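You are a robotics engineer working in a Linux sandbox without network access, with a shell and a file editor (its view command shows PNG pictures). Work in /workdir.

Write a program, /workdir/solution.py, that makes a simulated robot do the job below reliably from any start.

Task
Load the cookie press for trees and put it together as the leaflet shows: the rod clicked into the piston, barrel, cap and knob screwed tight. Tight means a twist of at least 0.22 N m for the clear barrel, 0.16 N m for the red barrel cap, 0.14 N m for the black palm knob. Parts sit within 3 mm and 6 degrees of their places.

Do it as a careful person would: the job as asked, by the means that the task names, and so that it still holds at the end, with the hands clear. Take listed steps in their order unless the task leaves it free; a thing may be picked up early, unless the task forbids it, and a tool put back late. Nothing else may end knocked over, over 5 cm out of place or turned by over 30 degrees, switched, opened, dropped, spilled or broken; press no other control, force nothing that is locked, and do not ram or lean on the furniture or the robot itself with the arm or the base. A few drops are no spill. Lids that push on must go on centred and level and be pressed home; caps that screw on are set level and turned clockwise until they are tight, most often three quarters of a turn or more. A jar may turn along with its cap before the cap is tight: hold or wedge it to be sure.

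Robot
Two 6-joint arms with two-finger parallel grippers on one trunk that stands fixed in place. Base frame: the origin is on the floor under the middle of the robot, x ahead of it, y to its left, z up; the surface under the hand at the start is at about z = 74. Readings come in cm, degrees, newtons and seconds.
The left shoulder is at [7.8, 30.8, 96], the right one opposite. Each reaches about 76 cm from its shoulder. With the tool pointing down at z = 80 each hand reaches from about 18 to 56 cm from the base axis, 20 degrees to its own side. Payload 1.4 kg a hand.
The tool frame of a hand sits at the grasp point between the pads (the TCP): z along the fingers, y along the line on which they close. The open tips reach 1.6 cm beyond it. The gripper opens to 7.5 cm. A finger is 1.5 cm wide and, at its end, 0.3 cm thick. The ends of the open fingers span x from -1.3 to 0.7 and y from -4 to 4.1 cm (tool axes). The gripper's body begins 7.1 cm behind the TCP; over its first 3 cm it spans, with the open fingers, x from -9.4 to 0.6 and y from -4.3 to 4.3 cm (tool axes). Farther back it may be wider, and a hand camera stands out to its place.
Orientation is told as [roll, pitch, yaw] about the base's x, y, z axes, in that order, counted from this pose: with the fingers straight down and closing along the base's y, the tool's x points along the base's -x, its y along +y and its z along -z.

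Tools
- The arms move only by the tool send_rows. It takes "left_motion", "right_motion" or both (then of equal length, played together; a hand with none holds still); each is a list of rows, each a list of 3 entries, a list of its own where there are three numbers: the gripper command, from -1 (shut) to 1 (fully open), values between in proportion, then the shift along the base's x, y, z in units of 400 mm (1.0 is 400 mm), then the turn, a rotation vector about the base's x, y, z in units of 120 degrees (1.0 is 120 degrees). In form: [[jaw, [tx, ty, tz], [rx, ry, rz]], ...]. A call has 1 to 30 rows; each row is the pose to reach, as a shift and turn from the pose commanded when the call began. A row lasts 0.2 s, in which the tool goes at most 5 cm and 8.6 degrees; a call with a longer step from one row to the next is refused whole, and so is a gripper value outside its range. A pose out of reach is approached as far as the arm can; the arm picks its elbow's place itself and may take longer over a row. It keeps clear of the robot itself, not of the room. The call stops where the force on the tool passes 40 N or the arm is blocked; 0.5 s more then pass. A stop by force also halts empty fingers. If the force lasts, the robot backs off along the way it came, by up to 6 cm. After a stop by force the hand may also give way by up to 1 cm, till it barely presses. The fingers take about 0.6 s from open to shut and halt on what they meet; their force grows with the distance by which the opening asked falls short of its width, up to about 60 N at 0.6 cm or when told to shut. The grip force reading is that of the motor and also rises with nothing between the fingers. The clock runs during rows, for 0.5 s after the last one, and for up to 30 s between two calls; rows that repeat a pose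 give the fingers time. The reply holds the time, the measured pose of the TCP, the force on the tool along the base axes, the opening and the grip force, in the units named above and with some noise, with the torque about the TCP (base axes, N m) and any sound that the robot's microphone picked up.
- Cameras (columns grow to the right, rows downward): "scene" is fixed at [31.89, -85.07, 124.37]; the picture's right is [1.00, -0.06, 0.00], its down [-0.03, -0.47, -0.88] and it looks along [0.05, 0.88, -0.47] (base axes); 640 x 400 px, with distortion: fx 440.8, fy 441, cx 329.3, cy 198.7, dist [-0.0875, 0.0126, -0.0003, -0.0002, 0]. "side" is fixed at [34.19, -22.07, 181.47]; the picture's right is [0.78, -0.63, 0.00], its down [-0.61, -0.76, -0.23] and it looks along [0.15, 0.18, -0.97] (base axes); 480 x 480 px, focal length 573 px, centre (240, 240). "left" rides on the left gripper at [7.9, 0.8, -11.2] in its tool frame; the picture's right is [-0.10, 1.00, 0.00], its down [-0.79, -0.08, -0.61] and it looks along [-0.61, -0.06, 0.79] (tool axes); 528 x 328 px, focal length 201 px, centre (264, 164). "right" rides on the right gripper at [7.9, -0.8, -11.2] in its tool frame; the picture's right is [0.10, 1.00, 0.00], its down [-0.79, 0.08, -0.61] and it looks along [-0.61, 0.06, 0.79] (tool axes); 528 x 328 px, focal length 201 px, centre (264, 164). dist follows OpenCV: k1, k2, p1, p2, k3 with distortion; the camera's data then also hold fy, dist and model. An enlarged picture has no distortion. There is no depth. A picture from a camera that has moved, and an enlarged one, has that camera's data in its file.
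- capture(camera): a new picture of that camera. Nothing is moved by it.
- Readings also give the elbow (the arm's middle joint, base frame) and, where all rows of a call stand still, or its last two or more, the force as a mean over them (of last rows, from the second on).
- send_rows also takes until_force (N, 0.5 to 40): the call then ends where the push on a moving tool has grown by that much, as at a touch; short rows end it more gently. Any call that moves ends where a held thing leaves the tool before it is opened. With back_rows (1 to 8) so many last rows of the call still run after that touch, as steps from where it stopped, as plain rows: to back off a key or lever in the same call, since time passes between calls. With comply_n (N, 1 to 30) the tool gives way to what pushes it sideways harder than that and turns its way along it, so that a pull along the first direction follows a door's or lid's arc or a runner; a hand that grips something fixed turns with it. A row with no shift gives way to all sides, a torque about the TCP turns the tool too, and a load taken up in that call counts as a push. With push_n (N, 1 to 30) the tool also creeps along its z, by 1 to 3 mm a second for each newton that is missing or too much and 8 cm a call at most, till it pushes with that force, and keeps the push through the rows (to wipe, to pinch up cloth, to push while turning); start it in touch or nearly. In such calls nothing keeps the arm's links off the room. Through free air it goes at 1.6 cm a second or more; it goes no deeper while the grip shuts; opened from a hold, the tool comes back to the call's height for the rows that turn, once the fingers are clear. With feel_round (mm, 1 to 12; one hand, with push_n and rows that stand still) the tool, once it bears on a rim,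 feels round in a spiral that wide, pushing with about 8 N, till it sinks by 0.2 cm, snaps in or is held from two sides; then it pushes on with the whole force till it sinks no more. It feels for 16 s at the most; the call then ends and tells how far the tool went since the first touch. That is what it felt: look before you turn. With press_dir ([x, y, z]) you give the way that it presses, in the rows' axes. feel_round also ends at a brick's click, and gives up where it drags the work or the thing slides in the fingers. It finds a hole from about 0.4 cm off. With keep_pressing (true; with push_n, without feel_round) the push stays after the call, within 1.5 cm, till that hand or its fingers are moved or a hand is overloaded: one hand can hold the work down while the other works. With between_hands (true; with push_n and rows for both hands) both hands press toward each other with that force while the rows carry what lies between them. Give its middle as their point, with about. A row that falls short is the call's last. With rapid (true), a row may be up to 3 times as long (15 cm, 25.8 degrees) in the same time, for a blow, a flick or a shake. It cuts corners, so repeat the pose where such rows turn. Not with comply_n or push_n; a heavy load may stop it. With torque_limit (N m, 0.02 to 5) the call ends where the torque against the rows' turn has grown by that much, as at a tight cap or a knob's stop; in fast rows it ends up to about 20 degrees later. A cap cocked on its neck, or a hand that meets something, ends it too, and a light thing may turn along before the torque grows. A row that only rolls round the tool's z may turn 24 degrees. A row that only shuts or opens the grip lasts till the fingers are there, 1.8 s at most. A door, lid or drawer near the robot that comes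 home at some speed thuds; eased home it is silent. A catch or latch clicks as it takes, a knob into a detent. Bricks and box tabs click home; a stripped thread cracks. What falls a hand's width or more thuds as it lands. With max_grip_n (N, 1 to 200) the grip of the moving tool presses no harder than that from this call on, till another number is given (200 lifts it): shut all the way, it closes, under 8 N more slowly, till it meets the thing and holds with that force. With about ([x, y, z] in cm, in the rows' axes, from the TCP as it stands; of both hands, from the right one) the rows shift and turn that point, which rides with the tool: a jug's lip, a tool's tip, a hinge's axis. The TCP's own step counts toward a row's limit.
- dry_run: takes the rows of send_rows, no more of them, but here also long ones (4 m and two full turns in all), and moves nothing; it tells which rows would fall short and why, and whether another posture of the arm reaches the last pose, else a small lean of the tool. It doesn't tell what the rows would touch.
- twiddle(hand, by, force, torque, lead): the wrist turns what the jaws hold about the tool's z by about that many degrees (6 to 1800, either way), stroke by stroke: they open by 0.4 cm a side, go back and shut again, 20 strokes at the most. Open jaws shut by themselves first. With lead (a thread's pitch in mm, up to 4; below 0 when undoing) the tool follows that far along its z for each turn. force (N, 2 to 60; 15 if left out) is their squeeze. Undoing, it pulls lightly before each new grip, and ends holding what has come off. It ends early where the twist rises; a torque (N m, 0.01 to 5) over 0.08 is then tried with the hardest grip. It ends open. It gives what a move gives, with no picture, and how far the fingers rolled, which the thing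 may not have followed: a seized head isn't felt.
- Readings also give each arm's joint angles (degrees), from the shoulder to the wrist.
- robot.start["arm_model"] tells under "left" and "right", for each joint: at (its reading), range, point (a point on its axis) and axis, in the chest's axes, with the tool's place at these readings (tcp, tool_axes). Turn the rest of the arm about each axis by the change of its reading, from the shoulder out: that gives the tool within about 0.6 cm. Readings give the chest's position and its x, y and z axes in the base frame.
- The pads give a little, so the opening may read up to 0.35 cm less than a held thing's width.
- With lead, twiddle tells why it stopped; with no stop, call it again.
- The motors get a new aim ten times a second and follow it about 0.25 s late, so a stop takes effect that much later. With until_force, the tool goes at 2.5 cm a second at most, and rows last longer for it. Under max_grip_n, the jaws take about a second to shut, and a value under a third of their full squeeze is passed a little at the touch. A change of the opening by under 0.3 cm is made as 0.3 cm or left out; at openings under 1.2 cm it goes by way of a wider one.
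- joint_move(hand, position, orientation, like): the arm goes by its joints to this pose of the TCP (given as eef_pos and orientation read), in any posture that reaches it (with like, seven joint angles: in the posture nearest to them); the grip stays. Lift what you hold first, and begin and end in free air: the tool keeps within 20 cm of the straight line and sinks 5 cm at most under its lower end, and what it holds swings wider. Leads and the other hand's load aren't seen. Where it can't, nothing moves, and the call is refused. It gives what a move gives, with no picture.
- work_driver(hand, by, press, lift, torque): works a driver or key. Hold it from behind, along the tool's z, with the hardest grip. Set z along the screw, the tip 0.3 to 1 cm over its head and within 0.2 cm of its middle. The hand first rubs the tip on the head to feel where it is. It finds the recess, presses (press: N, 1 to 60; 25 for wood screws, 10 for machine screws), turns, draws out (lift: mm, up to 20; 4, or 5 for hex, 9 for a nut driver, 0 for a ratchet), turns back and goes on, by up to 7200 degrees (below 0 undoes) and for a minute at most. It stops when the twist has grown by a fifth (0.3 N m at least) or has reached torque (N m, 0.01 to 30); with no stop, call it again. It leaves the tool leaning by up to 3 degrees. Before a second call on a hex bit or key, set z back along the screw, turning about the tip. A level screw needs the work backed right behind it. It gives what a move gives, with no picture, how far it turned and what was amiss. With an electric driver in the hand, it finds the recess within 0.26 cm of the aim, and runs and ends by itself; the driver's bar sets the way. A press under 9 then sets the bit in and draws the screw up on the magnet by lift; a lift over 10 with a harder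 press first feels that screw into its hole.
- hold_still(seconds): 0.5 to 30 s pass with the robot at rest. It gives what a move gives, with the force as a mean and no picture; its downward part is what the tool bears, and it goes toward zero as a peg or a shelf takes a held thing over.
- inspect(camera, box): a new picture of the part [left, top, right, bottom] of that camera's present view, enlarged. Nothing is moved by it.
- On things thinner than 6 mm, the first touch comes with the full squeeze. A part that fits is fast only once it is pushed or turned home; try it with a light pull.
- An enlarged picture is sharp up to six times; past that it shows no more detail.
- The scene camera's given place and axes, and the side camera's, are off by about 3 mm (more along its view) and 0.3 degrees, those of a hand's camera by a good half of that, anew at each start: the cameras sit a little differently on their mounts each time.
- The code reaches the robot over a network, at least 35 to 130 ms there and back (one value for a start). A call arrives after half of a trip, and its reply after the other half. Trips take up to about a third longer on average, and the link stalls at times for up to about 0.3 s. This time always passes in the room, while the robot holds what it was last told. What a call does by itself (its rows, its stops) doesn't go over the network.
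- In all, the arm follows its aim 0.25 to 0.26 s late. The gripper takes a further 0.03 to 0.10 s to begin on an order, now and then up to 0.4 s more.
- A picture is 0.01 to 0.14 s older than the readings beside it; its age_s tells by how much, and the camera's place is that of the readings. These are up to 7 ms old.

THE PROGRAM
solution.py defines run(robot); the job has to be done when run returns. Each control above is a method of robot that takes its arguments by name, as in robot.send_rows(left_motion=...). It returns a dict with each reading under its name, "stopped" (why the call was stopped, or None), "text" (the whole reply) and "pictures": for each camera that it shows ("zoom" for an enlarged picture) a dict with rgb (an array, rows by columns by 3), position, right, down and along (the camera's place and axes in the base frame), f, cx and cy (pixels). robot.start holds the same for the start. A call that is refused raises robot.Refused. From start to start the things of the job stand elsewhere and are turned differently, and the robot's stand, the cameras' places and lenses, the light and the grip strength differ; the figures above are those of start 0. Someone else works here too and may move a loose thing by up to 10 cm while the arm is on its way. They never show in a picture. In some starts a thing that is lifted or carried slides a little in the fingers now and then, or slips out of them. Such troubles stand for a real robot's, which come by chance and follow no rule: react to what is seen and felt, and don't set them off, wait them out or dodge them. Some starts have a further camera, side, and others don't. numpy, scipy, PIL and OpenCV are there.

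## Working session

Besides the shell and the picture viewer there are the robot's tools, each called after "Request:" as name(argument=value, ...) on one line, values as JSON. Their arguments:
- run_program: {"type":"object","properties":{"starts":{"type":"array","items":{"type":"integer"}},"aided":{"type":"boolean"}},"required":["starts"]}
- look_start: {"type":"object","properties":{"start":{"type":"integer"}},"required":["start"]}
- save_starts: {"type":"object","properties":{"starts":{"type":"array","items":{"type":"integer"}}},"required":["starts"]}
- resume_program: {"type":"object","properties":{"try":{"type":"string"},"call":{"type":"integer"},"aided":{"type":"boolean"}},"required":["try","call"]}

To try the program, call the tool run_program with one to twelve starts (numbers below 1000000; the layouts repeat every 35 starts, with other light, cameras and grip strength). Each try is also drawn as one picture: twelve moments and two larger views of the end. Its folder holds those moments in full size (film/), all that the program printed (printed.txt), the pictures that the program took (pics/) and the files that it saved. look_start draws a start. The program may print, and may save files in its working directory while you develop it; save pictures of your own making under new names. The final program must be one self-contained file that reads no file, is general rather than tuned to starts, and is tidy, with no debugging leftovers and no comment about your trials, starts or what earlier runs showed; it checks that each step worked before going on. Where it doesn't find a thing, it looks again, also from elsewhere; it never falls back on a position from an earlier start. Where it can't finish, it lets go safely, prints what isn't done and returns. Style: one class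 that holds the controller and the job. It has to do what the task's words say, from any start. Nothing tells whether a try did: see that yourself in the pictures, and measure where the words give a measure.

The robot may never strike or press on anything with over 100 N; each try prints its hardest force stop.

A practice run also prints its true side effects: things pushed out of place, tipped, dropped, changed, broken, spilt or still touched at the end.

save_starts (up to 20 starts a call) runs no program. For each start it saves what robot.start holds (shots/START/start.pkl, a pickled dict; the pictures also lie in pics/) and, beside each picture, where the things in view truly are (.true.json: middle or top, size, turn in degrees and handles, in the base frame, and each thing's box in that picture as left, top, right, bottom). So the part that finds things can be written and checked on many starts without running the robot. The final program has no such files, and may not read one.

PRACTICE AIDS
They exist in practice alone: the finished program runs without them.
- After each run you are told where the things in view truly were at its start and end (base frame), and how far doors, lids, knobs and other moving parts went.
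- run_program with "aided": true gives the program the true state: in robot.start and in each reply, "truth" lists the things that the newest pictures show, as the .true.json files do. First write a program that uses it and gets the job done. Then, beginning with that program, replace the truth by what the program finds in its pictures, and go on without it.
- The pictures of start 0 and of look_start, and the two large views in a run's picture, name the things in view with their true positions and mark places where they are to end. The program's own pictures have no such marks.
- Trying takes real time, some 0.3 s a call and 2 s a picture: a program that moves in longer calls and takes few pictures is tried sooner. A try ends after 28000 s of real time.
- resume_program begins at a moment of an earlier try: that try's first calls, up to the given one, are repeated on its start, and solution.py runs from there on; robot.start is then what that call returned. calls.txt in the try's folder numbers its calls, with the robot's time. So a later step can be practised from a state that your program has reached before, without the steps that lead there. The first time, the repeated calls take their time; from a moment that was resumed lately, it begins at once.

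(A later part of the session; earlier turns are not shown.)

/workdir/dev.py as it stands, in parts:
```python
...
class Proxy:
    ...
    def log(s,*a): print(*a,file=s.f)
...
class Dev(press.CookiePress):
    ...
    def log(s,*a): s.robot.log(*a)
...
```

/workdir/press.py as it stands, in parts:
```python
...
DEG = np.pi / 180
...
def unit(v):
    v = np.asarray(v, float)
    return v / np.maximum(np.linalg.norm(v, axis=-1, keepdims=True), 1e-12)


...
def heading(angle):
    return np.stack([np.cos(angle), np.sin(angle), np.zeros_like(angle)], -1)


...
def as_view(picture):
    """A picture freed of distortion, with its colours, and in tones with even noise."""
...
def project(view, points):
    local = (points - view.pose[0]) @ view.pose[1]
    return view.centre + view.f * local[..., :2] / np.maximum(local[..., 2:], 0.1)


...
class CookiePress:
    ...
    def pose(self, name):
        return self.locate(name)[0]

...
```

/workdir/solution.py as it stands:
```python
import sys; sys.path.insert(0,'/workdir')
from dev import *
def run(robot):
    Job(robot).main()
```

```bash
cd /workdir; ./ev 025 "" 200 30; grep -E "^(STEP|CHECK)" runs/025_start4/log.txt | paste - - | cut -c1-100; grep -n "YAWS" runs/025_start4/log.txt | cut -c1-150 | head -50
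```

```text
== 025_start0
FORGET disc confirm_seat
TROUBLE the disc does not sit in its place | confirm_seat:1525 < drop_in:1518
FORGET dough scan
TROUBLE the disc is nowhere to be seen | find:1247 < fetch:1418 < fetch:100 < insert:1495 < drop_in:1512
END t466 calls 348
== 025_start1
FORGET disc confirm_seat
TROUBLE the disc does not sit in its place | confirm_seat:1525 < drop_in:1518
FORGET ring scan
FORGET dough scan
TROUBLE the disc is nowhere to be seen | find:1247 < fetch:1418 < fetch:100 < insert:1495 < drop_in:1512
END t453 calls 335
== 025_start4
FORGET dough mind_load
TROUBLE the dough slipped out of the left hand | mind_load:999 < play:985 < follow:1013 < glide:1021 < shift:1024 < lift:1365 < take:1358 < take:91 < fetch:1421 < fetch:100 < insert:1495 < drop_in:151
TROUBLE the knob does not get tight | screw_down:1700 < screw_on:1721
END t3757 calls 2913
== 025_start6
FORGET star scan
FORGET rack scan
FORGET star scan
FORGET ring check
TROUBLE the barrel is not where it was | check:1316 < regrip:1582 < regrip:93 < screw_down:1688 < screw_on:1721
FORGET ring check
TROUBLE the barrel is not where it was | check:1316 < regrip:1582 < regrip:93 < screw_down:1688 < screw_on:1721
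FORGET ring check
TROUBLE the barrel is not where it was | check:1316 < regrip:1582 < regrip:93 < screw_down:1688 < screw_on:1721
FORGET ring check
TROUBLE the barrel is not where it was | check:1316 < regrip:1582 < regrip:93 < screw_down:1688 < screw_on:1721
FORGET ring check
TROUBLE the barrel is not where it was | check:1316 < regrip:1582 < regrip:93 < screw_down:1688 < screw_on:1721
FORGET heart scan
FORGET ring check
TROUBLE the barrel is not where it was | check:1316 < regrip:1582 < regrip:93 < screw_down:1688 < screw_on:1721
END t248 calls 268
CHECKPOINT 0 call 0	STEP 0 look over the table t0
CHECKPOINT 1 call 28	STEP 1 stand the foot ring up t38
CHECKPOINT 2 call 50	STEP 2 lay the tree disc into the ring t61
CHECKPOINT 3 call 93	STEP 3 screw the barrel tight t108
CHECKPOINT 4 call 344	STEP 4 load the dough t455
CHECKPOINT 5 call 401	STEP 5 put the piston in t522
CHECKPOINT 6 call 441	STEP 6 click the rod into the piston t561
CHECKPOINT 7 call 487	STEP 7 screw the cap tight t610
CHECKPOINT 8 call 603	STEP 8 slide the collar on t788
CHECKPOINT 9 call 639	STEP 9 screw the knob tight t829
CHECKPOINT 10 call 2904	STEP 10 clear the hands t3740
249:  YAWS barrel y-39.0 z75.5 xy[26.8, -4.5]| ring y175.0 z74.0 xy[26.8, -4.5]| est h 1.57
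262:  YAWS barrel y89.0 z75.5 xy[26.4, -4.5]| ring y114.0 z74.0 xy[26.4, -4.4]| est h 1.50
275:  YAWS barrel y-144.0 z75.5 xy[26.4, -4.5]| ring y66.0 z74.0 xy[26.4, -4.5]| est h 1.51
289:  YAWS barrel y-16.0 z75.5 xy[26.0, -4.5]| ring y6.0 z74.0 xy[26.1, -4.4]| est h 1.50
302:  YAWS barrel y112.0 z75.5 xy[26.3, -4.4]| ring y-72.0 z74.0 xy[26.3, -4.3]| est h 1.42
313:  YAWS barrel y-38.0 z75.5 xy[26.0, -4.5]| ring y-109.0 z74.0 xy[26.0, -4.6]| est h 1.45
334:  YAWS barrel y-114.0 z75.5 xy[25.9, -4.6]| ring y-111.0 z74.0 xy[26.0, -4.6]| est h 1.48
354:  YAWS barrel y170.0 z75.5 xy[25.8, -4.5]| ring y-119.0 z74.0 xy[25.9, -4.4]| est h 1.50
375:  YAWS barrel y96.0 z75.5 xy[25.8, -4.5]| ring y-123.0 z74.0 xy[25.8, -4.5]| est h 1.55
394:  YAWS barrel y21.0 z75.5 xy[25.6, -4.5]| ring y-133.0 z74.0 xy[25.6, -4.4]| est h 1.50
414:  YAWS barrel y-54.0 z75.5 xy[25.4, -4.5]| ring y-141.0 z74.0 xy[25.5, -4.5]| est h 1.50
436:  YAWS barrel y-128.0 z75.5 xy[25.3, -4.7]| ring y-146.0 z74.0 xy[25.4, -4.6]| est h 1.49
456:  YAWS barrel y156.0 z75.5 xy[25.1, -4.5]| ring y-152.0 z74.0 xy[25.2, -4.6]| est h 1.54
762:  YAWS cap y98.0 z84.3 xy[25.1, -4.7]| barrel y119.0 z75.5 xy[25.1, -4.7]| est h 8.99
774:  YAWS cap y-111.0 z84.3 xy[25.1, -4.8]| barrel y-16.0 z75.5 xy[25.0, -4.8]| est h 8.86
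786:  YAWS cap y39.0 z84.3 xy[25.0, -4.9]| barrel y162.0 z75.5 xy[25.0, -4.9]| est h 8.82
798:  YAWS cap y-170.0 z84.3 xy[24.8, -5.1]| barrel y-26.0 z75.5 xy[24.9, -5.1]| est h 8.81
810:  YAWS cap y-19.0 z84.3 xy[24.7, -5.2]| barrel y142.0 z75.5 xy[24.8, -5.2]| est h 8.81
822:  YAWS cap y131.0 z84.3 xy[24.6, -5.6]| barrel y-25.0 z75.5 xy[24.5, -5.6]| est h 8.80
832:  YAWS cap y100.0 z84.3 xy[24.5, -5.6]| barrel y-48.0 z75.5 xy[24.5, -5.6]| est h 8.80
981:  YAWS knob y129.0 z94.5 xy[24.6, -5.6]| rod y-163.0 z83.9 xy[24.7, -5.6]| est h 10.56
997:  YAWS knob y-107.0 z94.3 xy[25.3, -5.4]| rod y-165.0 z83.9 xy[25.1, -5.6]| est h 10.49
1012:  YAWS knob y36.0 z94.3 xy[25.1, -5.6]| rod y-165.0 z83.9 xy[25.0, -5.6]| est h 10.41
1024:  YAWS knob y179.0 z94.2 xy[25.0, -5.7]| rod y-165.0 z83.9 xy[25.0, -5.6]| est h 10.33
1037:  YAWS knob y-38.0 z94.1 xy[25.0, -5.7]| rod y-165.0 z83.9 xy[25.0, -5.6]| est h 10.24
1053:  YAWS knob y105.0 z94.1 xy[25.0, -5.7]| rod y-165.0 z83.9 xy[25.0, -5.7]| est h 10.15
1066:  YAWS knob y-111.0 z94.0 xy[24.9, -5.8]| rod y-165.0 z83.9 xy[24.9, -5.7]| est h 10.08
1080:  YAWS knob y32.0 z93.9 xy[24.9, -5.8]| rod y-166.0 z83.9 xy[24.9, -5.7]| est h 10.01
1096:  YAWS knob y175.0 z93.8 xy[24.8, -5.8]| rod y-166.0 z83.9 xy[24.8, -5.7]| est h 9.93
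1114:  YAWS knob y-43.0 z93.8 xy[24.9, -5.8]| rod y-166.0 z83.9 xy[24.9, -5.7]| est h 9.86
1130:  YAWS knob y108.0 z93.7 xy[24.9, -5.7]| rod y176.0 z83.9 xy[24.8, -5.7]| est h 9.83
1170:  YAWS knob y-12.0 z93.7 xy[24.7, -5.6]| rod y56.0 z83.9 xy[24.7, -5.7]| est h 9.85
1210:  YAWS knob y180.0 z93.7 xy[24.6, -5.5]| rod y-112.0 z83.9 xy[24.6, -5.6]| est h 9.85
1250:  YAWS knob y134.0 z93.7 xy[24.3, -5.9]| rod y-157.0 z83.9 xy[24.3, -5.9]| est h 9.84
1290:  YAWS knob y12.0 z93.7 xy[24.3, -5.8]| rod y81.0 z83.9 xy[24.3, -5.8]| est h 9.84
1329:  YAWS knob y-115.0 z93.7 xy[24.2, -5.7]| rod y-46.0 z83.9 xy[24.2, -5.8]| est h 9.85
1397:  YAWS knob y104.0 z93.7 xy[24.4, -5.8]| rod y172.0 z83.9 xy[24.4, -5.7]| est h 9.82
1437:  YAWS knob y-24.0 z93.7 xy[24.2, -5.7]| rod y45.0 z83.9 xy[24.3, -5.8]| est h 9.85
1476:  YAWS knob y-97.0 z93.7 xy[24.1, -5.7]| rod y-28.0 z83.9 xy[24.2, -5.8]| est h 9.86
1516:  YAWS knob y47.0 z93.7 xy[23.5, -6.0]| rod y116.0 z83.9 xy[23.5, -6.0]| est h 9.83
1528:  YAWS knob y-170.0 z93.7 xy[23.6, -6.4]| rod y-101.0 z83.9 xy[23.6, -6.5]| est h 9.84
1541:  YAWS knob y-27.0 z93.7 xy[23.7, -6.6]| rod y42.0 z83.9 xy[23.7, -6.6]| est h 9.83
1555:  YAWS knob y116.0 z93.7 xy[23.7, -6.6]| rod y-175.0 z83.9 xy[23.7, -6.6]| est h 9.84
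1567:  YAWS knob y-100.0 z93.7 xy[23.9, -6.5]| rod y-31.0 z83.9 xy[23.9, -6.5]| est h 9.84
1580:  YAWS knob y43.0 z93.7 xy[23.9, -6.5]| rod y112.0 z83.9 xy[23.9, -6.5]| est h 9.85
1593:  YAWS knob y-174.0 z93.7 xy[23.8, -6.5]| rod y-105.0 z83.9 xy[23.8, -6.5]| est h 9.85
1606:  YAWS knob y-30.0 z93.7 xy[23.8, -6.6]| rod y39.0 z83.9 xy[23.8, -6.6]| est h 9.85
1621:  YAWS knob y113.0 z93.7 xy[23.8, -6.6]| rod y-178.0 z83.9 xy[23.8, -6.6]| est h 9.84
1633:  YAWS knob y-104.0 z93.7 xy[23.8, -6.4]| rod y-35.0 z83.9 xy[23.8, -6.5]| est h 9.85
1646:  YAWS knob y40.0 z93.7 xy[23.9, -6.4]| rod y109.0 z83.9 xy[23.9, -6.4]| est h 9.84
```

View /workdir/runs/025_start4/film.png

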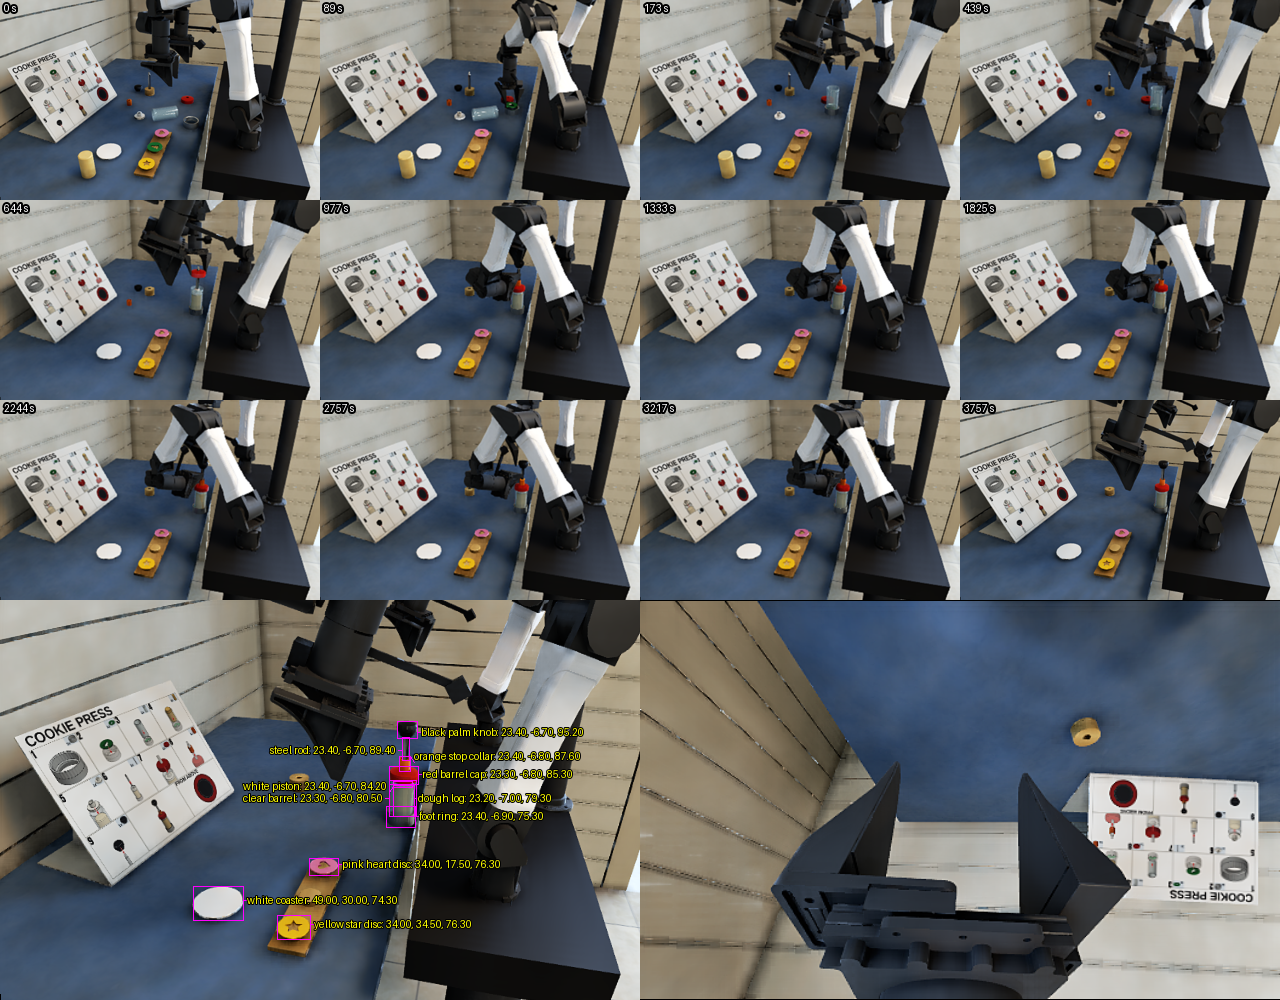

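```bash
cd /workdir
cd runs/025_start4/ov; for n in 028 050 093 140 344 401 441 487 603 639 760 900 1500; do f=$(ls | awk -F_ -v n=$n '$1+0>=n+0{print $1+0, $0}' | sort -n | head -1 | cut -d' ' -f2); echo -n "$n $(stat -c %y $f | cut -c12-19) | "; done; echo; cd /workdir; ./lg runs/025_start4 222 170 | head -30 | grep -v "^  @.*\(star\|heart\|coaster\)"; echo; grep -n "TAKE barrel" runs/025_start[46]/log.txt
```

```text
028 16:58:58 | 050 16:59:29 | 093 17:00:52 | 140 17:02:38 | 344 17:14:07 | 401 17:15:49 | 441 17:16:58 | 487 17:18:19 | 603 17:25:30 | 639 17:26:46 | 760 17:36:56 | 900 17:48:20 | 1500 18:28:36 | 
  @120 right ring sup 0.70 sur 1 m0.7 sh0.7 ring c[26.94 -4.04 75.32] tilt 0.0 true [26.8, -4.4, 75.3] tilt 0 yaw 176.0
#121 t143 send r n2 j-1.00 d[0.08 0.07 0.05]  p [27.47, -4.85, 85.77] F [-0.9, 0.8, -1.2] T [0.02, -0.01, 0.0] w 5.04 g 28.9  
#122 t144 send r n2 j-1.00 d[-0.1  0.  -0.1]  p [27.41, -4.83, 85.7] F [0.2, 1.3, -0.5] T [0.03, 0.0, 0.04] w 5.04 g 29.2  
#123 t146 send r n4 j-1.00 d[-0.04 -0.02 -1.23]  p [27.39, -4.77, 84.94] F [-3.5, 0.1, 2.6] T [-0.01, -0.02, 0.0] w 5.04 g 29.7  
#124 t147 send r n3 j-1.00 d[-0.03 -0.08 -0.48]  p [27.41, -4.75, 84.92] F [-2.5, -0.8, 3.6] T [-0.1, -0.09, 0.03] w 5.04 g 29.8  
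#125 t148 send r n3 j-1.00 d[-0.05 -0.1  -0.46]  p [27.39, -4.66, 84.91] F [0.8, -0.6, 3.6] T [-0.05, -0.11, -0.02] w 5.04 g 29.3  
#126 t149 send r n3 j-1.00 d[-0.03 -0.19 -0.46]  p [27.39, -4.69, 84.85] F [3.9, -1.1, 4.3] T [0.03, -0.06, 0.01] w 5.04 g 29.4  
#127 t150 send r n3 j-1.00 d[0.19 0.38 1.46]  p [27.38, -4.73, 84.91] F [-1.0, -0.5, 0.0] T [0.08, 0.03, -0.03] w 5.04 g 29.7  
#128 t152 send r n3 j-1.00 d[ 0.04 -0.68 -1.6 ]  p [27.46, -4.82, 84.8] F [-1.9, 0.1, 4.1] T [0.06, -0.03, -0.05] w 5.04 g 29.1  
#129 t154 send r n9 j-1.00 d[0. 0. 0.]  p [27.43, -4.79, 84.81] F [0.6, -0.8, 4.2] T [0.03, -0.06, -0.02] w 5.04 g 29.9  
#130 t159 send r n20 j-1.00 d[0. 0. 0.]  p [27.53, -5.27, 83.92] F [1.2, 0.1, 2.1] T [-0.02, 0.03, 0.02] w 5.04 g 29.4  
#131 t160 send r n2 j-1.00 d[0.1  0.1  0.67]  p [27.61, -5.36, 83.96] F [3.6, 0.2, -1.8] T [-0.04, 0.02, -0.01] w 5.04 g 29.2  
#132 t161 send r n3 j-1.00 d[-0.26  0.51  0.48]  p [27.34, -5.03, 84.1] F [0.6, 0.2, -1.0] T [-0.02, 0.03, 0.0] w 5.04 g 29.2  
#133 t162 send r n2 j-1.00 d[ 0.07 -0.27 -0.3 ]  p [27.41, -5.21, 83.93] F [1.4, 1.5, -2.0] T [-0.03, 0.03, -0.02] w 5.04 g 29.3  
#134 t163 send r n2 j0.66 d[0. 0. 0.]  p [27.35, -5.11, 83.92] F [0.1, -0.8, -0.1] T [-0.02, -0.01, 0.04] w 6.24 g 0.0  
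REGRIP barrel right 112
#135 t164 send r n2 j0.66 d[ 0.01 -0.08 -0.18]  p [27.37, -5.13, 83.91] F [0.0, 0.1, -0.2] T [0.0, 0.01, 0.02] w 6.24 g 0.1  
#136 t165 send r n2 j0.88 d[0. 0. 0.]  p [27.37, -5.16, 83.9] F [0.2, -0.2, -0.8] T [0.01, 0.05, -0.03] w 7.04 g 0.0  
#137 t167 send r n6 j0.88 d[ 0.04 -0.01  7.9 ]  p [27.27, -5.09, 91.53] F [-0.3, -0.6, -0.5] T [0.03, -0.04, -0.03] w 7.04 g 0.3  
#138 t173 send r n24 j0.88 d[-1.55 -3.66  1.31]  p [25.88, -8.81, 93.06] F [2.3, 2.4, 1.4] T [0.04, -0.01, -0.03] w 7.04 g 0.1  
#139 t175 send r n8 j0.88 d[ 1.25  3.28 -4.6 ]  p [27.18, -5.59, 88.7] F [1.1, 2.0, 1.0] T [-0.02, 0.0, -0.03] w 7.04 g 0.0  
  @140 right barrel sup 0.76 sur 1 m0.8 sh0.9 barrel c[26.96 -4.05 80.64] tilt 0.1 true [26.8, -4.6, 80.5] tilt 180 yaw -39.0
#141 t176 send r n4 j0.88 d[-0.07  0.06 -3.35]  p [27.02, -5.35, 85.35] F [0.0, 0.5, 0.5] T [0.0, 0.03, 0.04] w 7.04 g 0.0  
  @142 right barrel sup 0.74 sur 1 m0.9 sh0.9 barrel c[26.96 -4.04 80.64] tilt 0.2 true [26.8, -4.6, 80.5] tilt 180 yaw -39.0
  @143 right ring sup 0.70 sur 2 m1.0 sh0.7 ring c[26.93 -4.02 75.34] tilt 0.1 true [26.8, -4.5, 75.3] tilt 0 yaw 175.0
#144 t178 send r n3 j0.88 d[ 0.03 -0.15 -1.02]  p [26.96, -5.51, 84.22] F [-3.2, -1.7, 0.2] T [0.0, -0.05, 0.0] w 7.04 g 0.0  
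#145 t179 send r n2 j-1.00 d[0. 0. 0.] {'max_grip_n': 60} p [26.97, -5.49, 84.21] F [0.6, 0.7, 1.0] T [0.01, 0.02, -0.03] w 5.05 g 52.9  
  YAWS barrel y-39.0 z75.5 xy[26.8, -4.5]| ring y175.0 z74.0 xy[26.8, -4.5]| est h 1.57
#146 t185 send r n24 j-1.00 d[ 0.12 -0.4  -1.56]  p [26.86, -5.36, 84.58] F [1.0, 0.1, 9.2] T [0.21, -0.07, 0.06] w 5.05 g 52.9  
#147 t187 send r n10 j-1.00 d[-1.09 -1.17 -0.26]  p [26.74, -5.48, 84.36] F [-1.8, -0.8, 10.6] T [0.2, -0.16, 0.07] w 5.05 g 53.4  

runs/025_start4/log.txt:187:TAKE barrel right merit 8.3 tool z [-0.61 -0.36 -0.71] goal [26.87 -3.94 76.14]
runs/025_start6/log.txt:185:TAKE barrel left merit 8.3 tool z [ 0.12 -0.48 -0.87] goal [31.24  2.79 76.11]
```

```bash
cd /workdir; grep -n "barrel" runs/025_start6/log.txt | cut -c1-200 | sed -e 's/ d\[[^]]*\] r\[[^]]*\]//' | tail -32; ls runs/025_start4/ov | grep barrel | head -30 | tr '\n' ' '; ls runs/007_start0 runs/007_start0/pics | head -30
```

```text
210:  @121 left  barrel sup 0.78 sur 0 m1.0 sh0.8 barrel c[31.33  2.73 82.14] tilt 0.2 true [31.3, 3.0, 82.2] tilt 179 yaw 138.0 0.09s
213:  @124 left  barrel sup 0.77 sur 0 m1.0 sh0.8 barrel c[31.5   2.54 82.39] tilt 0.3 true [31.8, 2.5, 82.8] tilt 178 yaw 138.0 0.07s
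225:REGRIP barrel left 120
230:  @140 left  barrel sup 0.26 sur 14 m0.2 sh1.0 REJECT barrel c[32.74  1.17 81.48] tilt 0.3 true [38.2, -4.3, 76.6] tilt 90 yaw -136.0 0.10s
231:  @141 left  barrel sup 0.28 sur 11 m0.2 sh0.9 REJECT barrel c[32.74  1.17 81.48] tilt 0.3 true [38.2, -4.3, 76.6] tilt 90 yaw -136.0 0.09s
232:  @142 scene barrel sup 0.15 sur 2 m0.4 sh0.8 REJECT barrel c[32.74  1.17 81.48] tilt 0.3 true [38.2, -4.3, 76.6] tilt 90 yaw -136.0 0.08s
234:TROUBLE the barrel is not where it was | check:1316 < regrip:1582 < regrip:93 < screw_down:1688 < screw_on:1721
248:REGRIP barrel left 120
252:  @154 left  barrel sup 0.34 sur 10 m0.3 sh1.0 REJECT barrel c[31.09  3.11 81.22] tilt 2.7 true [38.2, -4.3, 76.6] tilt 90 yaw -136.0 0.09s
253:  @155 left  barrel sup 0.37 sur 6 m0.2 sh1.0 REJECT barrel c[31.09  3.11 81.22] tilt 2.7 true [38.2, -4.3, 76.6] tilt 90 yaw -136.0 0.09s
254:  @156 scene barrel sup 0.24 sur 2 m0.3 sh0.8 REJECT barrel c[31.09  3.11 81.22] tilt 2.7 true [38.2, -4.3, 76.6] tilt 90 yaw -136.0 0.09s
256:TROUBLE the barrel is not where it was | check:1316 < regrip:1582 < regrip:93 < screw_down:1688 < screw_on:1721
350:REGRIP barrel left 120
354:  @214 left  barrel sup 0.34 sur 7 m0.2 sh1.0 REJECT barrel c[31.12  3.25 81.21] tilt 3.2 true [38.2, -4.3, 76.6] tilt 90 yaw -136.0 0.09s
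355:  @215 left  barrel sup 0.31 sur 4 m0.2 sh0.9 REJECT barrel c[31.12  3.25 81.21] tilt 3.2 true [38.2, -4.3, 76.6] tilt 90 yaw -136.0 0.10s
356:  @216 scene barrel sup 0.25 sur 1 m0.3 sh0.8 REJECT barrel c[31.12  3.25 81.21] tilt 3.2 true [38.2, -4.3, 76.6] tilt 90 yaw -136.0 0.09s
358:TROUBLE the barrel is not where it was | check:1316 < regrip:1582 < regrip:93 < screw_down:1688 < screw_on:1721
371:REGRIP barrel left 120
376:  @229 left  barrel sup 0.33 sur 11 m0.2 sh1.0 REJECT barrel c[31.13  3.18 81.22] tilt 2.8 true [38.2, -4.3, 76.6] tilt 90 yaw -136.0 0.11s
377:  @230 left  barrel sup 0.30 sur 7 m0.4 sh0.9 REJECT barrel c[31.13  3.18 81.22] tilt 2.8 true [38.2, -4.3, 76.6] tilt 90 yaw -136.0 0.10s
378:  @231 scene barrel sup 0.19 sur 2 m0.2 sh0.8 REJECT barrel c[31.13  3.18 81.22] tilt 2.8 true [38.2, -4.3, 76.6] tilt 90 yaw -136.0 0.09s
380:TROUBLE the barrel is not where it was | check:1316 < regrip:1582 < regrip:93 < screw_down:1688 < screw_on:1721
393:REGRIP barrel left 120
398:  @244 left  barrel sup 0.33 sur 6 m0.3 sh1.0 REJECT barrel c[31.51  3.25 81.52] tilt 5.7 true [38.2, -4.3, 76.6] tilt 90 yaw -136.0 0.08s
399:  @245 left  barrel sup 0.33 sur 4 m0.3 sh1.0 REJECT barrel c[31.51  3.25 81.52] tilt 5.7 true [38.2, -4.3, 76.6] tilt 90 yaw -136.0 0.08s
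400:  @246 scene barrel sup 0.22 sur 2 m0.5 sh0.8 REJECT barrel c[31.51  3.25 81.52] tilt 5.7 true [38.2, -4.3, 76.6] tilt 90 yaw -136.0 0.08s
402:TROUBLE the barrel is not where it was | check:1316 < regrip:1582 < regrip:93 < screw_down:1688 < screw_on:1721
419:REGRIP barrel left 120
423:  @259 left  barrel sup 0.37 sur 9 m0.2 sh1.0 REJECT barrel c[31.    2.83 81.3 ] tilt 1.5 true [38.2, -4.3, 76.6] tilt 90 yaw -136.0 0.10s
424:  @260 left  barrel sup 0.40 sur 6 m0.1 sh1.0 REJECT barrel c[31.    2.83 81.3 ] tilt 1.5 true [38.2, -4.3, 76.6] tilt 90 yaw -136.0 0.10s
425:  @261 scene barrel sup 0.16 sur 1 m0.3 sh0.7 REJECT barrel c[31.    2.83 81.3 ] tilt 1.5 true [38.2, -4.3, 76.6] tilt 90 yaw -136.0 0.09s
427:TROUBLE the barrel is not where it was | check:1316 < regrip:1582 < regrip:93 < screw_down:1688 < screw_on:1721
017_barrel.png 020_barrel.png 022_barrel.png 025_barrel.png 027_barrel.png 031_barrel.png 051_barrel.png 055_barrel.png 094_barrel.png 098_barrel.png 100_barrel.png 101_barrel.png 103_barrel.png 107_barrel.png 109_barrel.png 112_barrel.png 119_barrel.png 140_barrel.png 142_barrel.png 151_barrel.png 154_barrel.png 162_barrel.png 165_barrel.png 173_barrel.png 176_barrel.png 185_barrel.png 188_barrel.png 195_barrel.png 197_barrel.png 214_barrel.png ls: cannot access 'runs/007_start0': No such file or directory
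ls: cannot access 'runs/007_start0/pics': No such file or directory
```

```bash
cd /workdir; ls runs/025_start4/pics | head -5; ls runs/025_start4/pics | grep -E "^(09[4-9]|10[0-9]|11[0-9])" | grep png | tr '\n' ' '; grep -E "@(9[4-9]|1[01][0-9]) .*barrel" runs/025_start4/log.txt | sed -e 's/ d\[[^]]*\] r\[[^]]*\]//' | cut -c1-150; cat mont.py
```

```text
000_left.json
000_left.png
000_right.json
000_right.png
000_scene.json
094_zoom.png 1033_zoom.png 1035_zoom.png 1071_zoom.png 1073_zoom.png 107_zoom.png 108_zoom.png 109_zoom.png 110_zoom.png 1119_zoom.png 111_scene.png 1120_zoom.png 1121_zoom.png 1122_zoom.png 1123_zoom.png 1125_zoom.png 1126_zoom.png 1127_zoom.png 1128_zoom.png 1129_zoom.png 1135_zoom.png 1137_zoom.png 116_right.png 1175_zoom.png 1177_zoom.png 117_zoom.png 119_zoom.png   @94 scene barrel sup 0.85 sur 0 m1.0 sh1.0 barrel c[36.65  4.34 76.56] tilt 90.0 true [36.6, 3.8, 76.6] tilt 90 yaw 31.0 0.03s
  @98 right barrel sup 0.73 sur 3 m1.0 sh1.0 barrel c[36.68  4.33 76.57] tilt 89.9 true [36.6, 3.8, 76.6] tilt 90 yaw 31.0 0.03s
  @100 right barrel sup 0.75 sur 2 m1.0 sh1.0 barrel c[36.64  4.29 76.57] tilt 89.9 true [36.6, 3.8, 76.6] tilt 90 yaw 31.0 0.09s
  @101 scene barrel sup 0.87 sur 3 m1.0 sh0.9 barrel c[36.69  4.31 76.56] tilt 89.9 true [36.6, 3.8, 76.6] tilt 90 yaw 31.0 0.03s
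  @103 right barrel sup 0.75 sur 1 m1.0 sh1.0 barrel c[36.69  4.3  76.56] tilt 89.9 true [36.6, 3.8, 76.6] tilt 90 yaw 31.0 0.10s
  @107 right barrel sup 0.63 sur 3 m0.6 sh1.0 barrel c[36.32  3.81 80.78] tilt 89.4 true [36.2, 3.5, 80.7] tilt 91 yaw 102.0 0.10s
  @109 right barrel sup 0.65 sur 2 m0.5 sh1.0 barrel c[27.38 -3.7  84.93] tilt 2.2 true [27.0, -3.9, 84.8] tilt 178 yaw -39.0 0.10s
  @112 right barrel sup 0.64 sur 2 m0.4 sh1.0 barrel c[26.94 -4.06 82.13] tilt 0.3 true [26.7, -4.3, 82.0] tilt 178 yaw -39.0 0.09s
  @119 right barrel sup 0.68 sur 0 m0.4 sh1.0 barrel c[26.85 -4.09 82.31] tilt 0.2 true [26.7, -4.4, 82.2] tilt 178 yaw -39.0 0.10s
import sys
from PIL import Image, ImageDraw
def mont(files,out,cols=2,scale=1.0,label=True):
    ims=[Image.open(f).convert('RGB') for f in files]
    ims=[i.resize((int(i.width*scale),int(i.height*scale)),Image.LANCZOS) for i in ims]
    w=max(i.width for i in ims);h=max(i.height for i in ims)
    rows=(len(ims)+cols-1)//cols
    M=Image.new('RGB',(w*cols,h*rows))
    for k,i in enumerate(ims):
        if label: ImageDraw.Draw(i).text((3,3),'/'.join(files[k].split('/')[-3::2]),fill=(255,255,0))
        M.paste(i,((k%cols)*w,(k//cols)*h))
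    M.save(out)
if __name__=='__main__':
    mont(sys.argv[4:],sys.argv[1],int(sys.argv[2]),float(sys.argv[3]))
```

```bash
cd /workdir; python3 mont.py v/m.png 2 1.2 runs/025_start4/ov/{100,101,103,107,119,142}_barrel.png; python3 -c "
from PIL import Image; print(Image.open('/workdir/v/m.png').size)"
```

```text
(1536, 1428)
```

View /workdir/v/m.png

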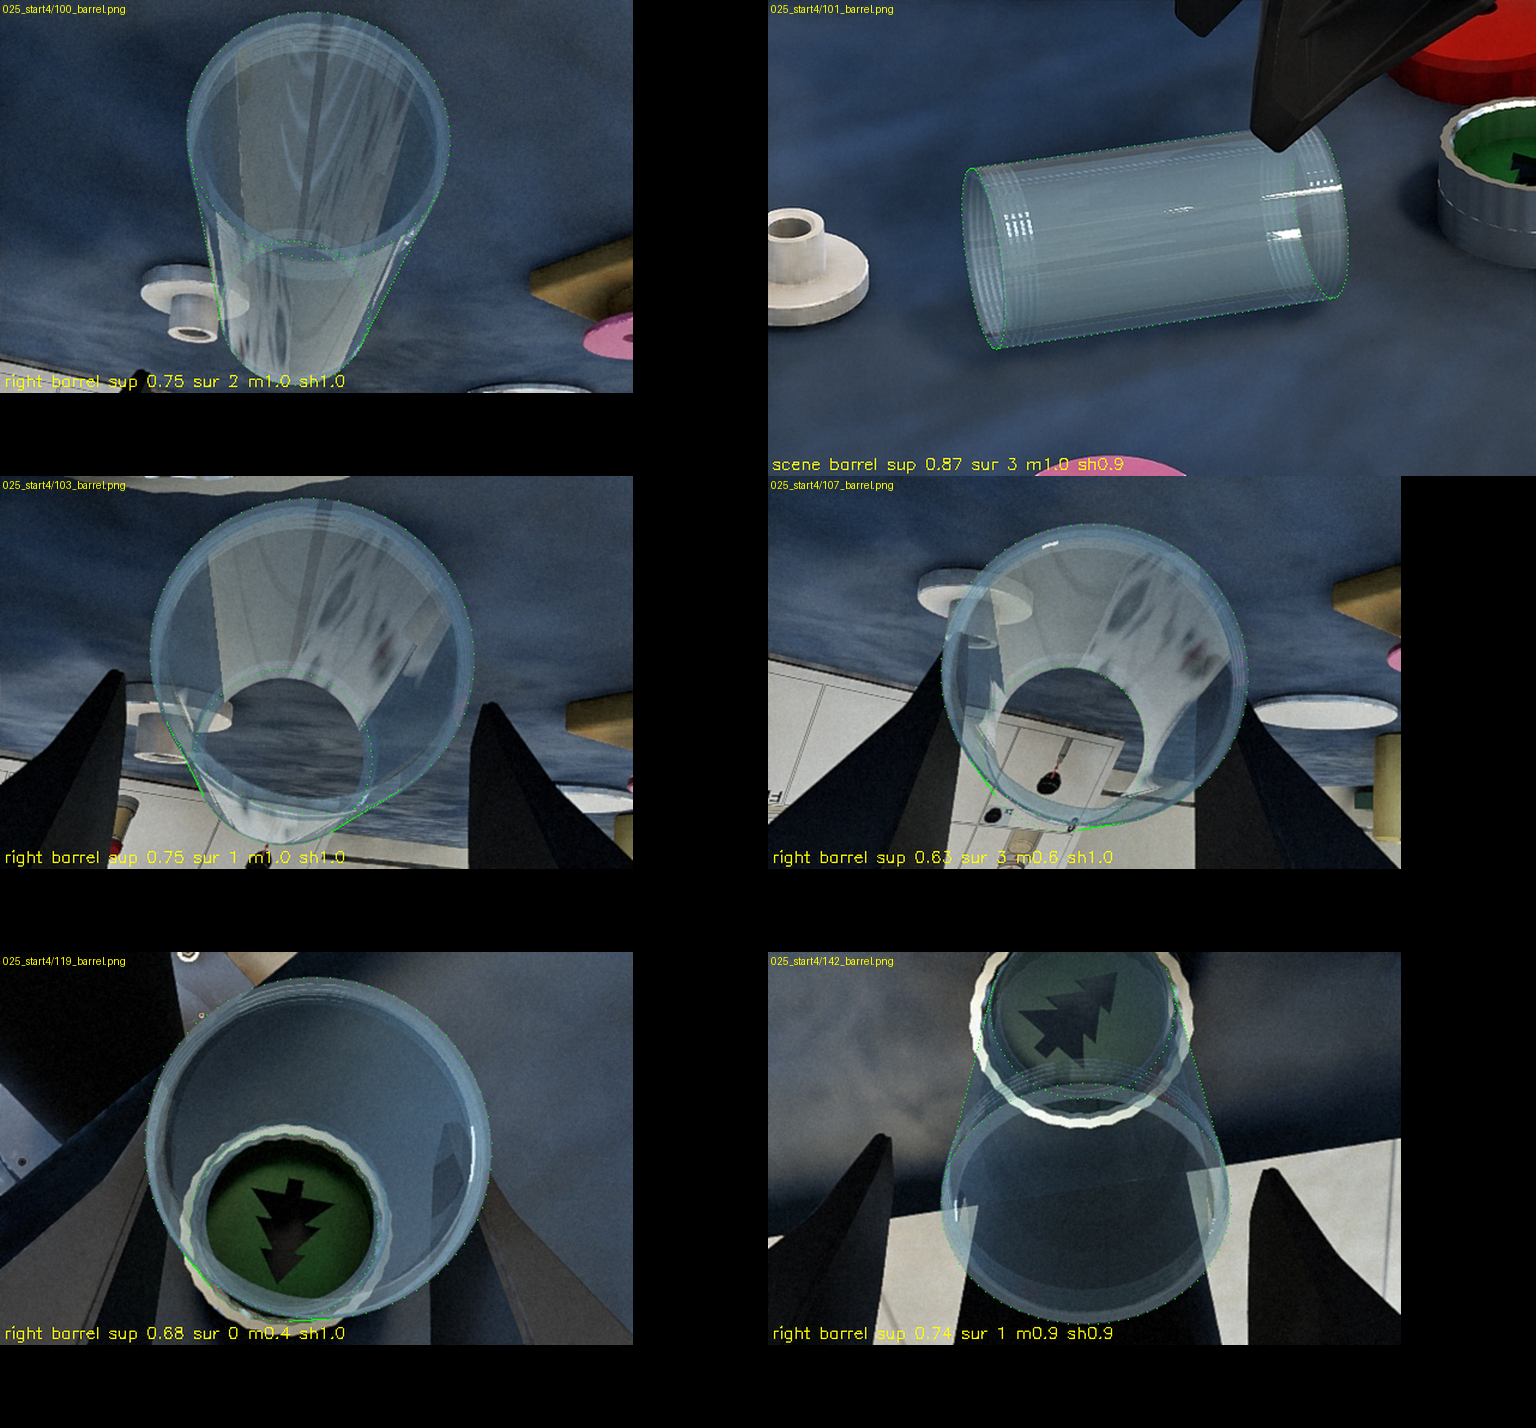

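```bash
cd /workdir; ls runs | tr '\n' ' ' | cut -c1-900; echo; grep -h "barrel.*true" runs/016_start0/log.txt | head -2 | cut -c1-200;  grep -h "barrel.*true" runs/01[0-5]_start0/log.txt | sed -e 's/.*true/true/' | awk '{print $6,$8}' | uniq | head -8; ls runs/007_start*/ | head -20; python3 - <<'E'
import json
for t in json.load(open('/workdir/shots/0/pics/000_side.true.json'))['things']:
    if 'barrel' in t['name']: print(t)
E
```

```text
001_start0 004_start0 005_start0 005_start13 005_start18 006_start0 007_start35 007_start36 007_start37 007_start39 007_start40 007_start41 008_start26 009_start0 010_start0 010_start13 011_start0 012_start0 013_start0 014_start0 015_start0 016_start0 017_start0 018_start0 019_start0 020_start0 021_start0 022_start0 023_start0 024_start0 024_start1 024_start10 024_start11 024_start2 024_start3 024_start4 024_start5 024_start6 024_start7 024_start8 024_start9 025_start0 025_start1 025_start4 025_start6 

  @216 left  barrel sup 0.74 sur 1 d[-0.09 -0.04  0.  ] r[ 0.51 -0.06 -0.02] barrel c[30.21 -3.11 80.67] tilt 0.4 true [30.4, -2.9, 80.5] tilt 0 yaw -134.0 0.10s
  @220 left  barrel sup 0.71 sur 1 d[-0.1   0.01 -0.01] r[-0.79  0.41  0.07] barrel c[30.01 -3.01 89.09] tilt 0.8 true [30.1, -2.8, 88.9] tilt 1 yaw -134.0 0.09s
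90 106.0
90 -168.0
89 -37.0
2 44.0
1 44.0
0 44.0
0 -105.0
0 127.0
runs/007_start35/:
calls.txt
film
film.png
log.pkl
pics
printed.txt
solution.py

runs/007_start36/:
calls.txt
film
film.png
log.pkl
pics
printed.txt
solution.py

runs/007_start37/:
calls.txt
{'name': 'clear barrel', 'centre': [48.3, 10.8, 76.6], 'size': [5.1, 5.1, 10.0], 'yaw': 106.0, 'tilt': 90, 'foot_top_z': [74.0, 79.1], 'box': [162, 168, 220, 218]}
{'name': 'red barrel cap', 'centre': [46.9, -37.3, 75.0], 'size': [6.0, 6.0, 2.1], 'yaw': -166.0, 'tilt': 0, 'foot_top_z': [74.0, 76.1], 'box': [331, 381, 366, 416]}
```

```bash
cd /workdir; python3 - <<'E'
import pickle,numpy as np
d=pickle.load(open('runs/007_start35/log.pkl','rb'))
print(type(d),len(d))
def desc(x,k=0):
    if isinstance(x,dict): return {a:desc(b,k+1) for a,b in list(x.items())[:12]} if k<3 else '{..}'
    if isinstance(x,(list,tuple)): return [desc(b,k+1) for b in x[:3]]
    if isinstance(x,np.ndarray): return x.shape
    return str(x)[:20]
print(str(desc(d[0]))[:900]); print(open('runs/007_start35/solution.py').read())
E
```

```text
<class 'dict'> 2Traceback (most recent call last):
  File "<stdin>", line 9, in <module>
KeyError: 0
```

```bash
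cd /workdir; cat runs/007_start35/solution.py | head -30; ls runs/007_start35/pics | grep png | tr '\n' ' '
```

```text
import sys; sys.path.insert(0,'/workdir')
from dev0 import *
def run(robot):
    D=Dev(robot)
    T={t['name']:t for t in robot.start['truth']}
    D.move('left',[20,55,100],rz(50)@R0,step=4); D.move('right',[20,-55,100],rz(-50)@R0,step=4)
    for cam,w,h in (('side',40,40),('scene',53,33)):
        pic=robot.start['pictures'][cam]; H,W=pic['rgb'].shape[:2]
        D.snap(cam,tag='full')
        for n in T:
            if n in('leaflet',): continue
            u=proj(pic,np.array(T[n]['centre']))
            if w<u[0]<W-w and h<u[1]<H-h: D.snap(cam,[u[0]-w,u[1]-h,u[0]+w,u[1]+h],n)
    D.save()
000_left.png 000_right.png 000_scene.png 000_side.png 003_side.png 004_zoom.png 006_zoom.png 007_zoom.png 008_zoom.png 009_zoom.png 010_zoom.png 011_zoom.png 012_zoom.png 013_zoom.png 014_zoom.png 015_zoom.png 016_zoom.png 017_scene.png 018_zoom.png 019_zoom.png 020_zoom.png 021_zoom.png 022_zoom.png 023_zoom.png 024_zoom.png 025_zoom.png 026_zoom.png 027_zoom.png 028_zoom.png 029_zoom.png 
```

```bash
cd /workdir; cat > b1.py <<'E'
from dev import *
import glob,json
out=[]
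for d in sorted(glob.glob('/workdir/runs/007_start*')):
    k=int(d.split('start')[1])%35
    T=[t for t in json.load(open(f'/workdir/shots/{k}/pics/000_side.true.json'))['things'] if t['name']=='clear barrel']
    if not T: continue
    T=T[0]; c=np.array(T['centre']); ax=heading(np.array(T['yaw']*DEG)); row=[]
    for f in sorted(glob.glob(d+'/pics/*_zoom.json')):
        j=json.load(open(f)); rgb=cv2.imread(f[:-4]+'png')
        j=dict(j,rgb=rgb)
        if 'f' not in j: print(j.keys()); break
        v=as_view(j)
        if np.linalg.norm(project(v,c)-v.size/2)>30: continue
        side=unit(np.cross(ax,c-v.pose[0]))
        u,w=np.meshgrid(np.linspace(-6.8,6.8,680),np.linspace(-3.2,3.2,320))
        px=project(v,c+u[...,None]*ax+w[...,None]*side).astype(np.float32)
        im=cv2.remap(rgb,px,None,cv2.INTER_CUBIC).astype(np.float32); lo,hi=np.percentile(im,[1,99.3]); row.append(np.clip((im-lo)/(hi-lo)*255,0,255).astype(np.uint8))
    if len(row)>=2: out.append(np.hstack([row[0],row[-1]]))
cv2.imwrite('v/m.png',np.vstack(out[:5]))
E
python3 b1.py
```

```text
(no output)
```

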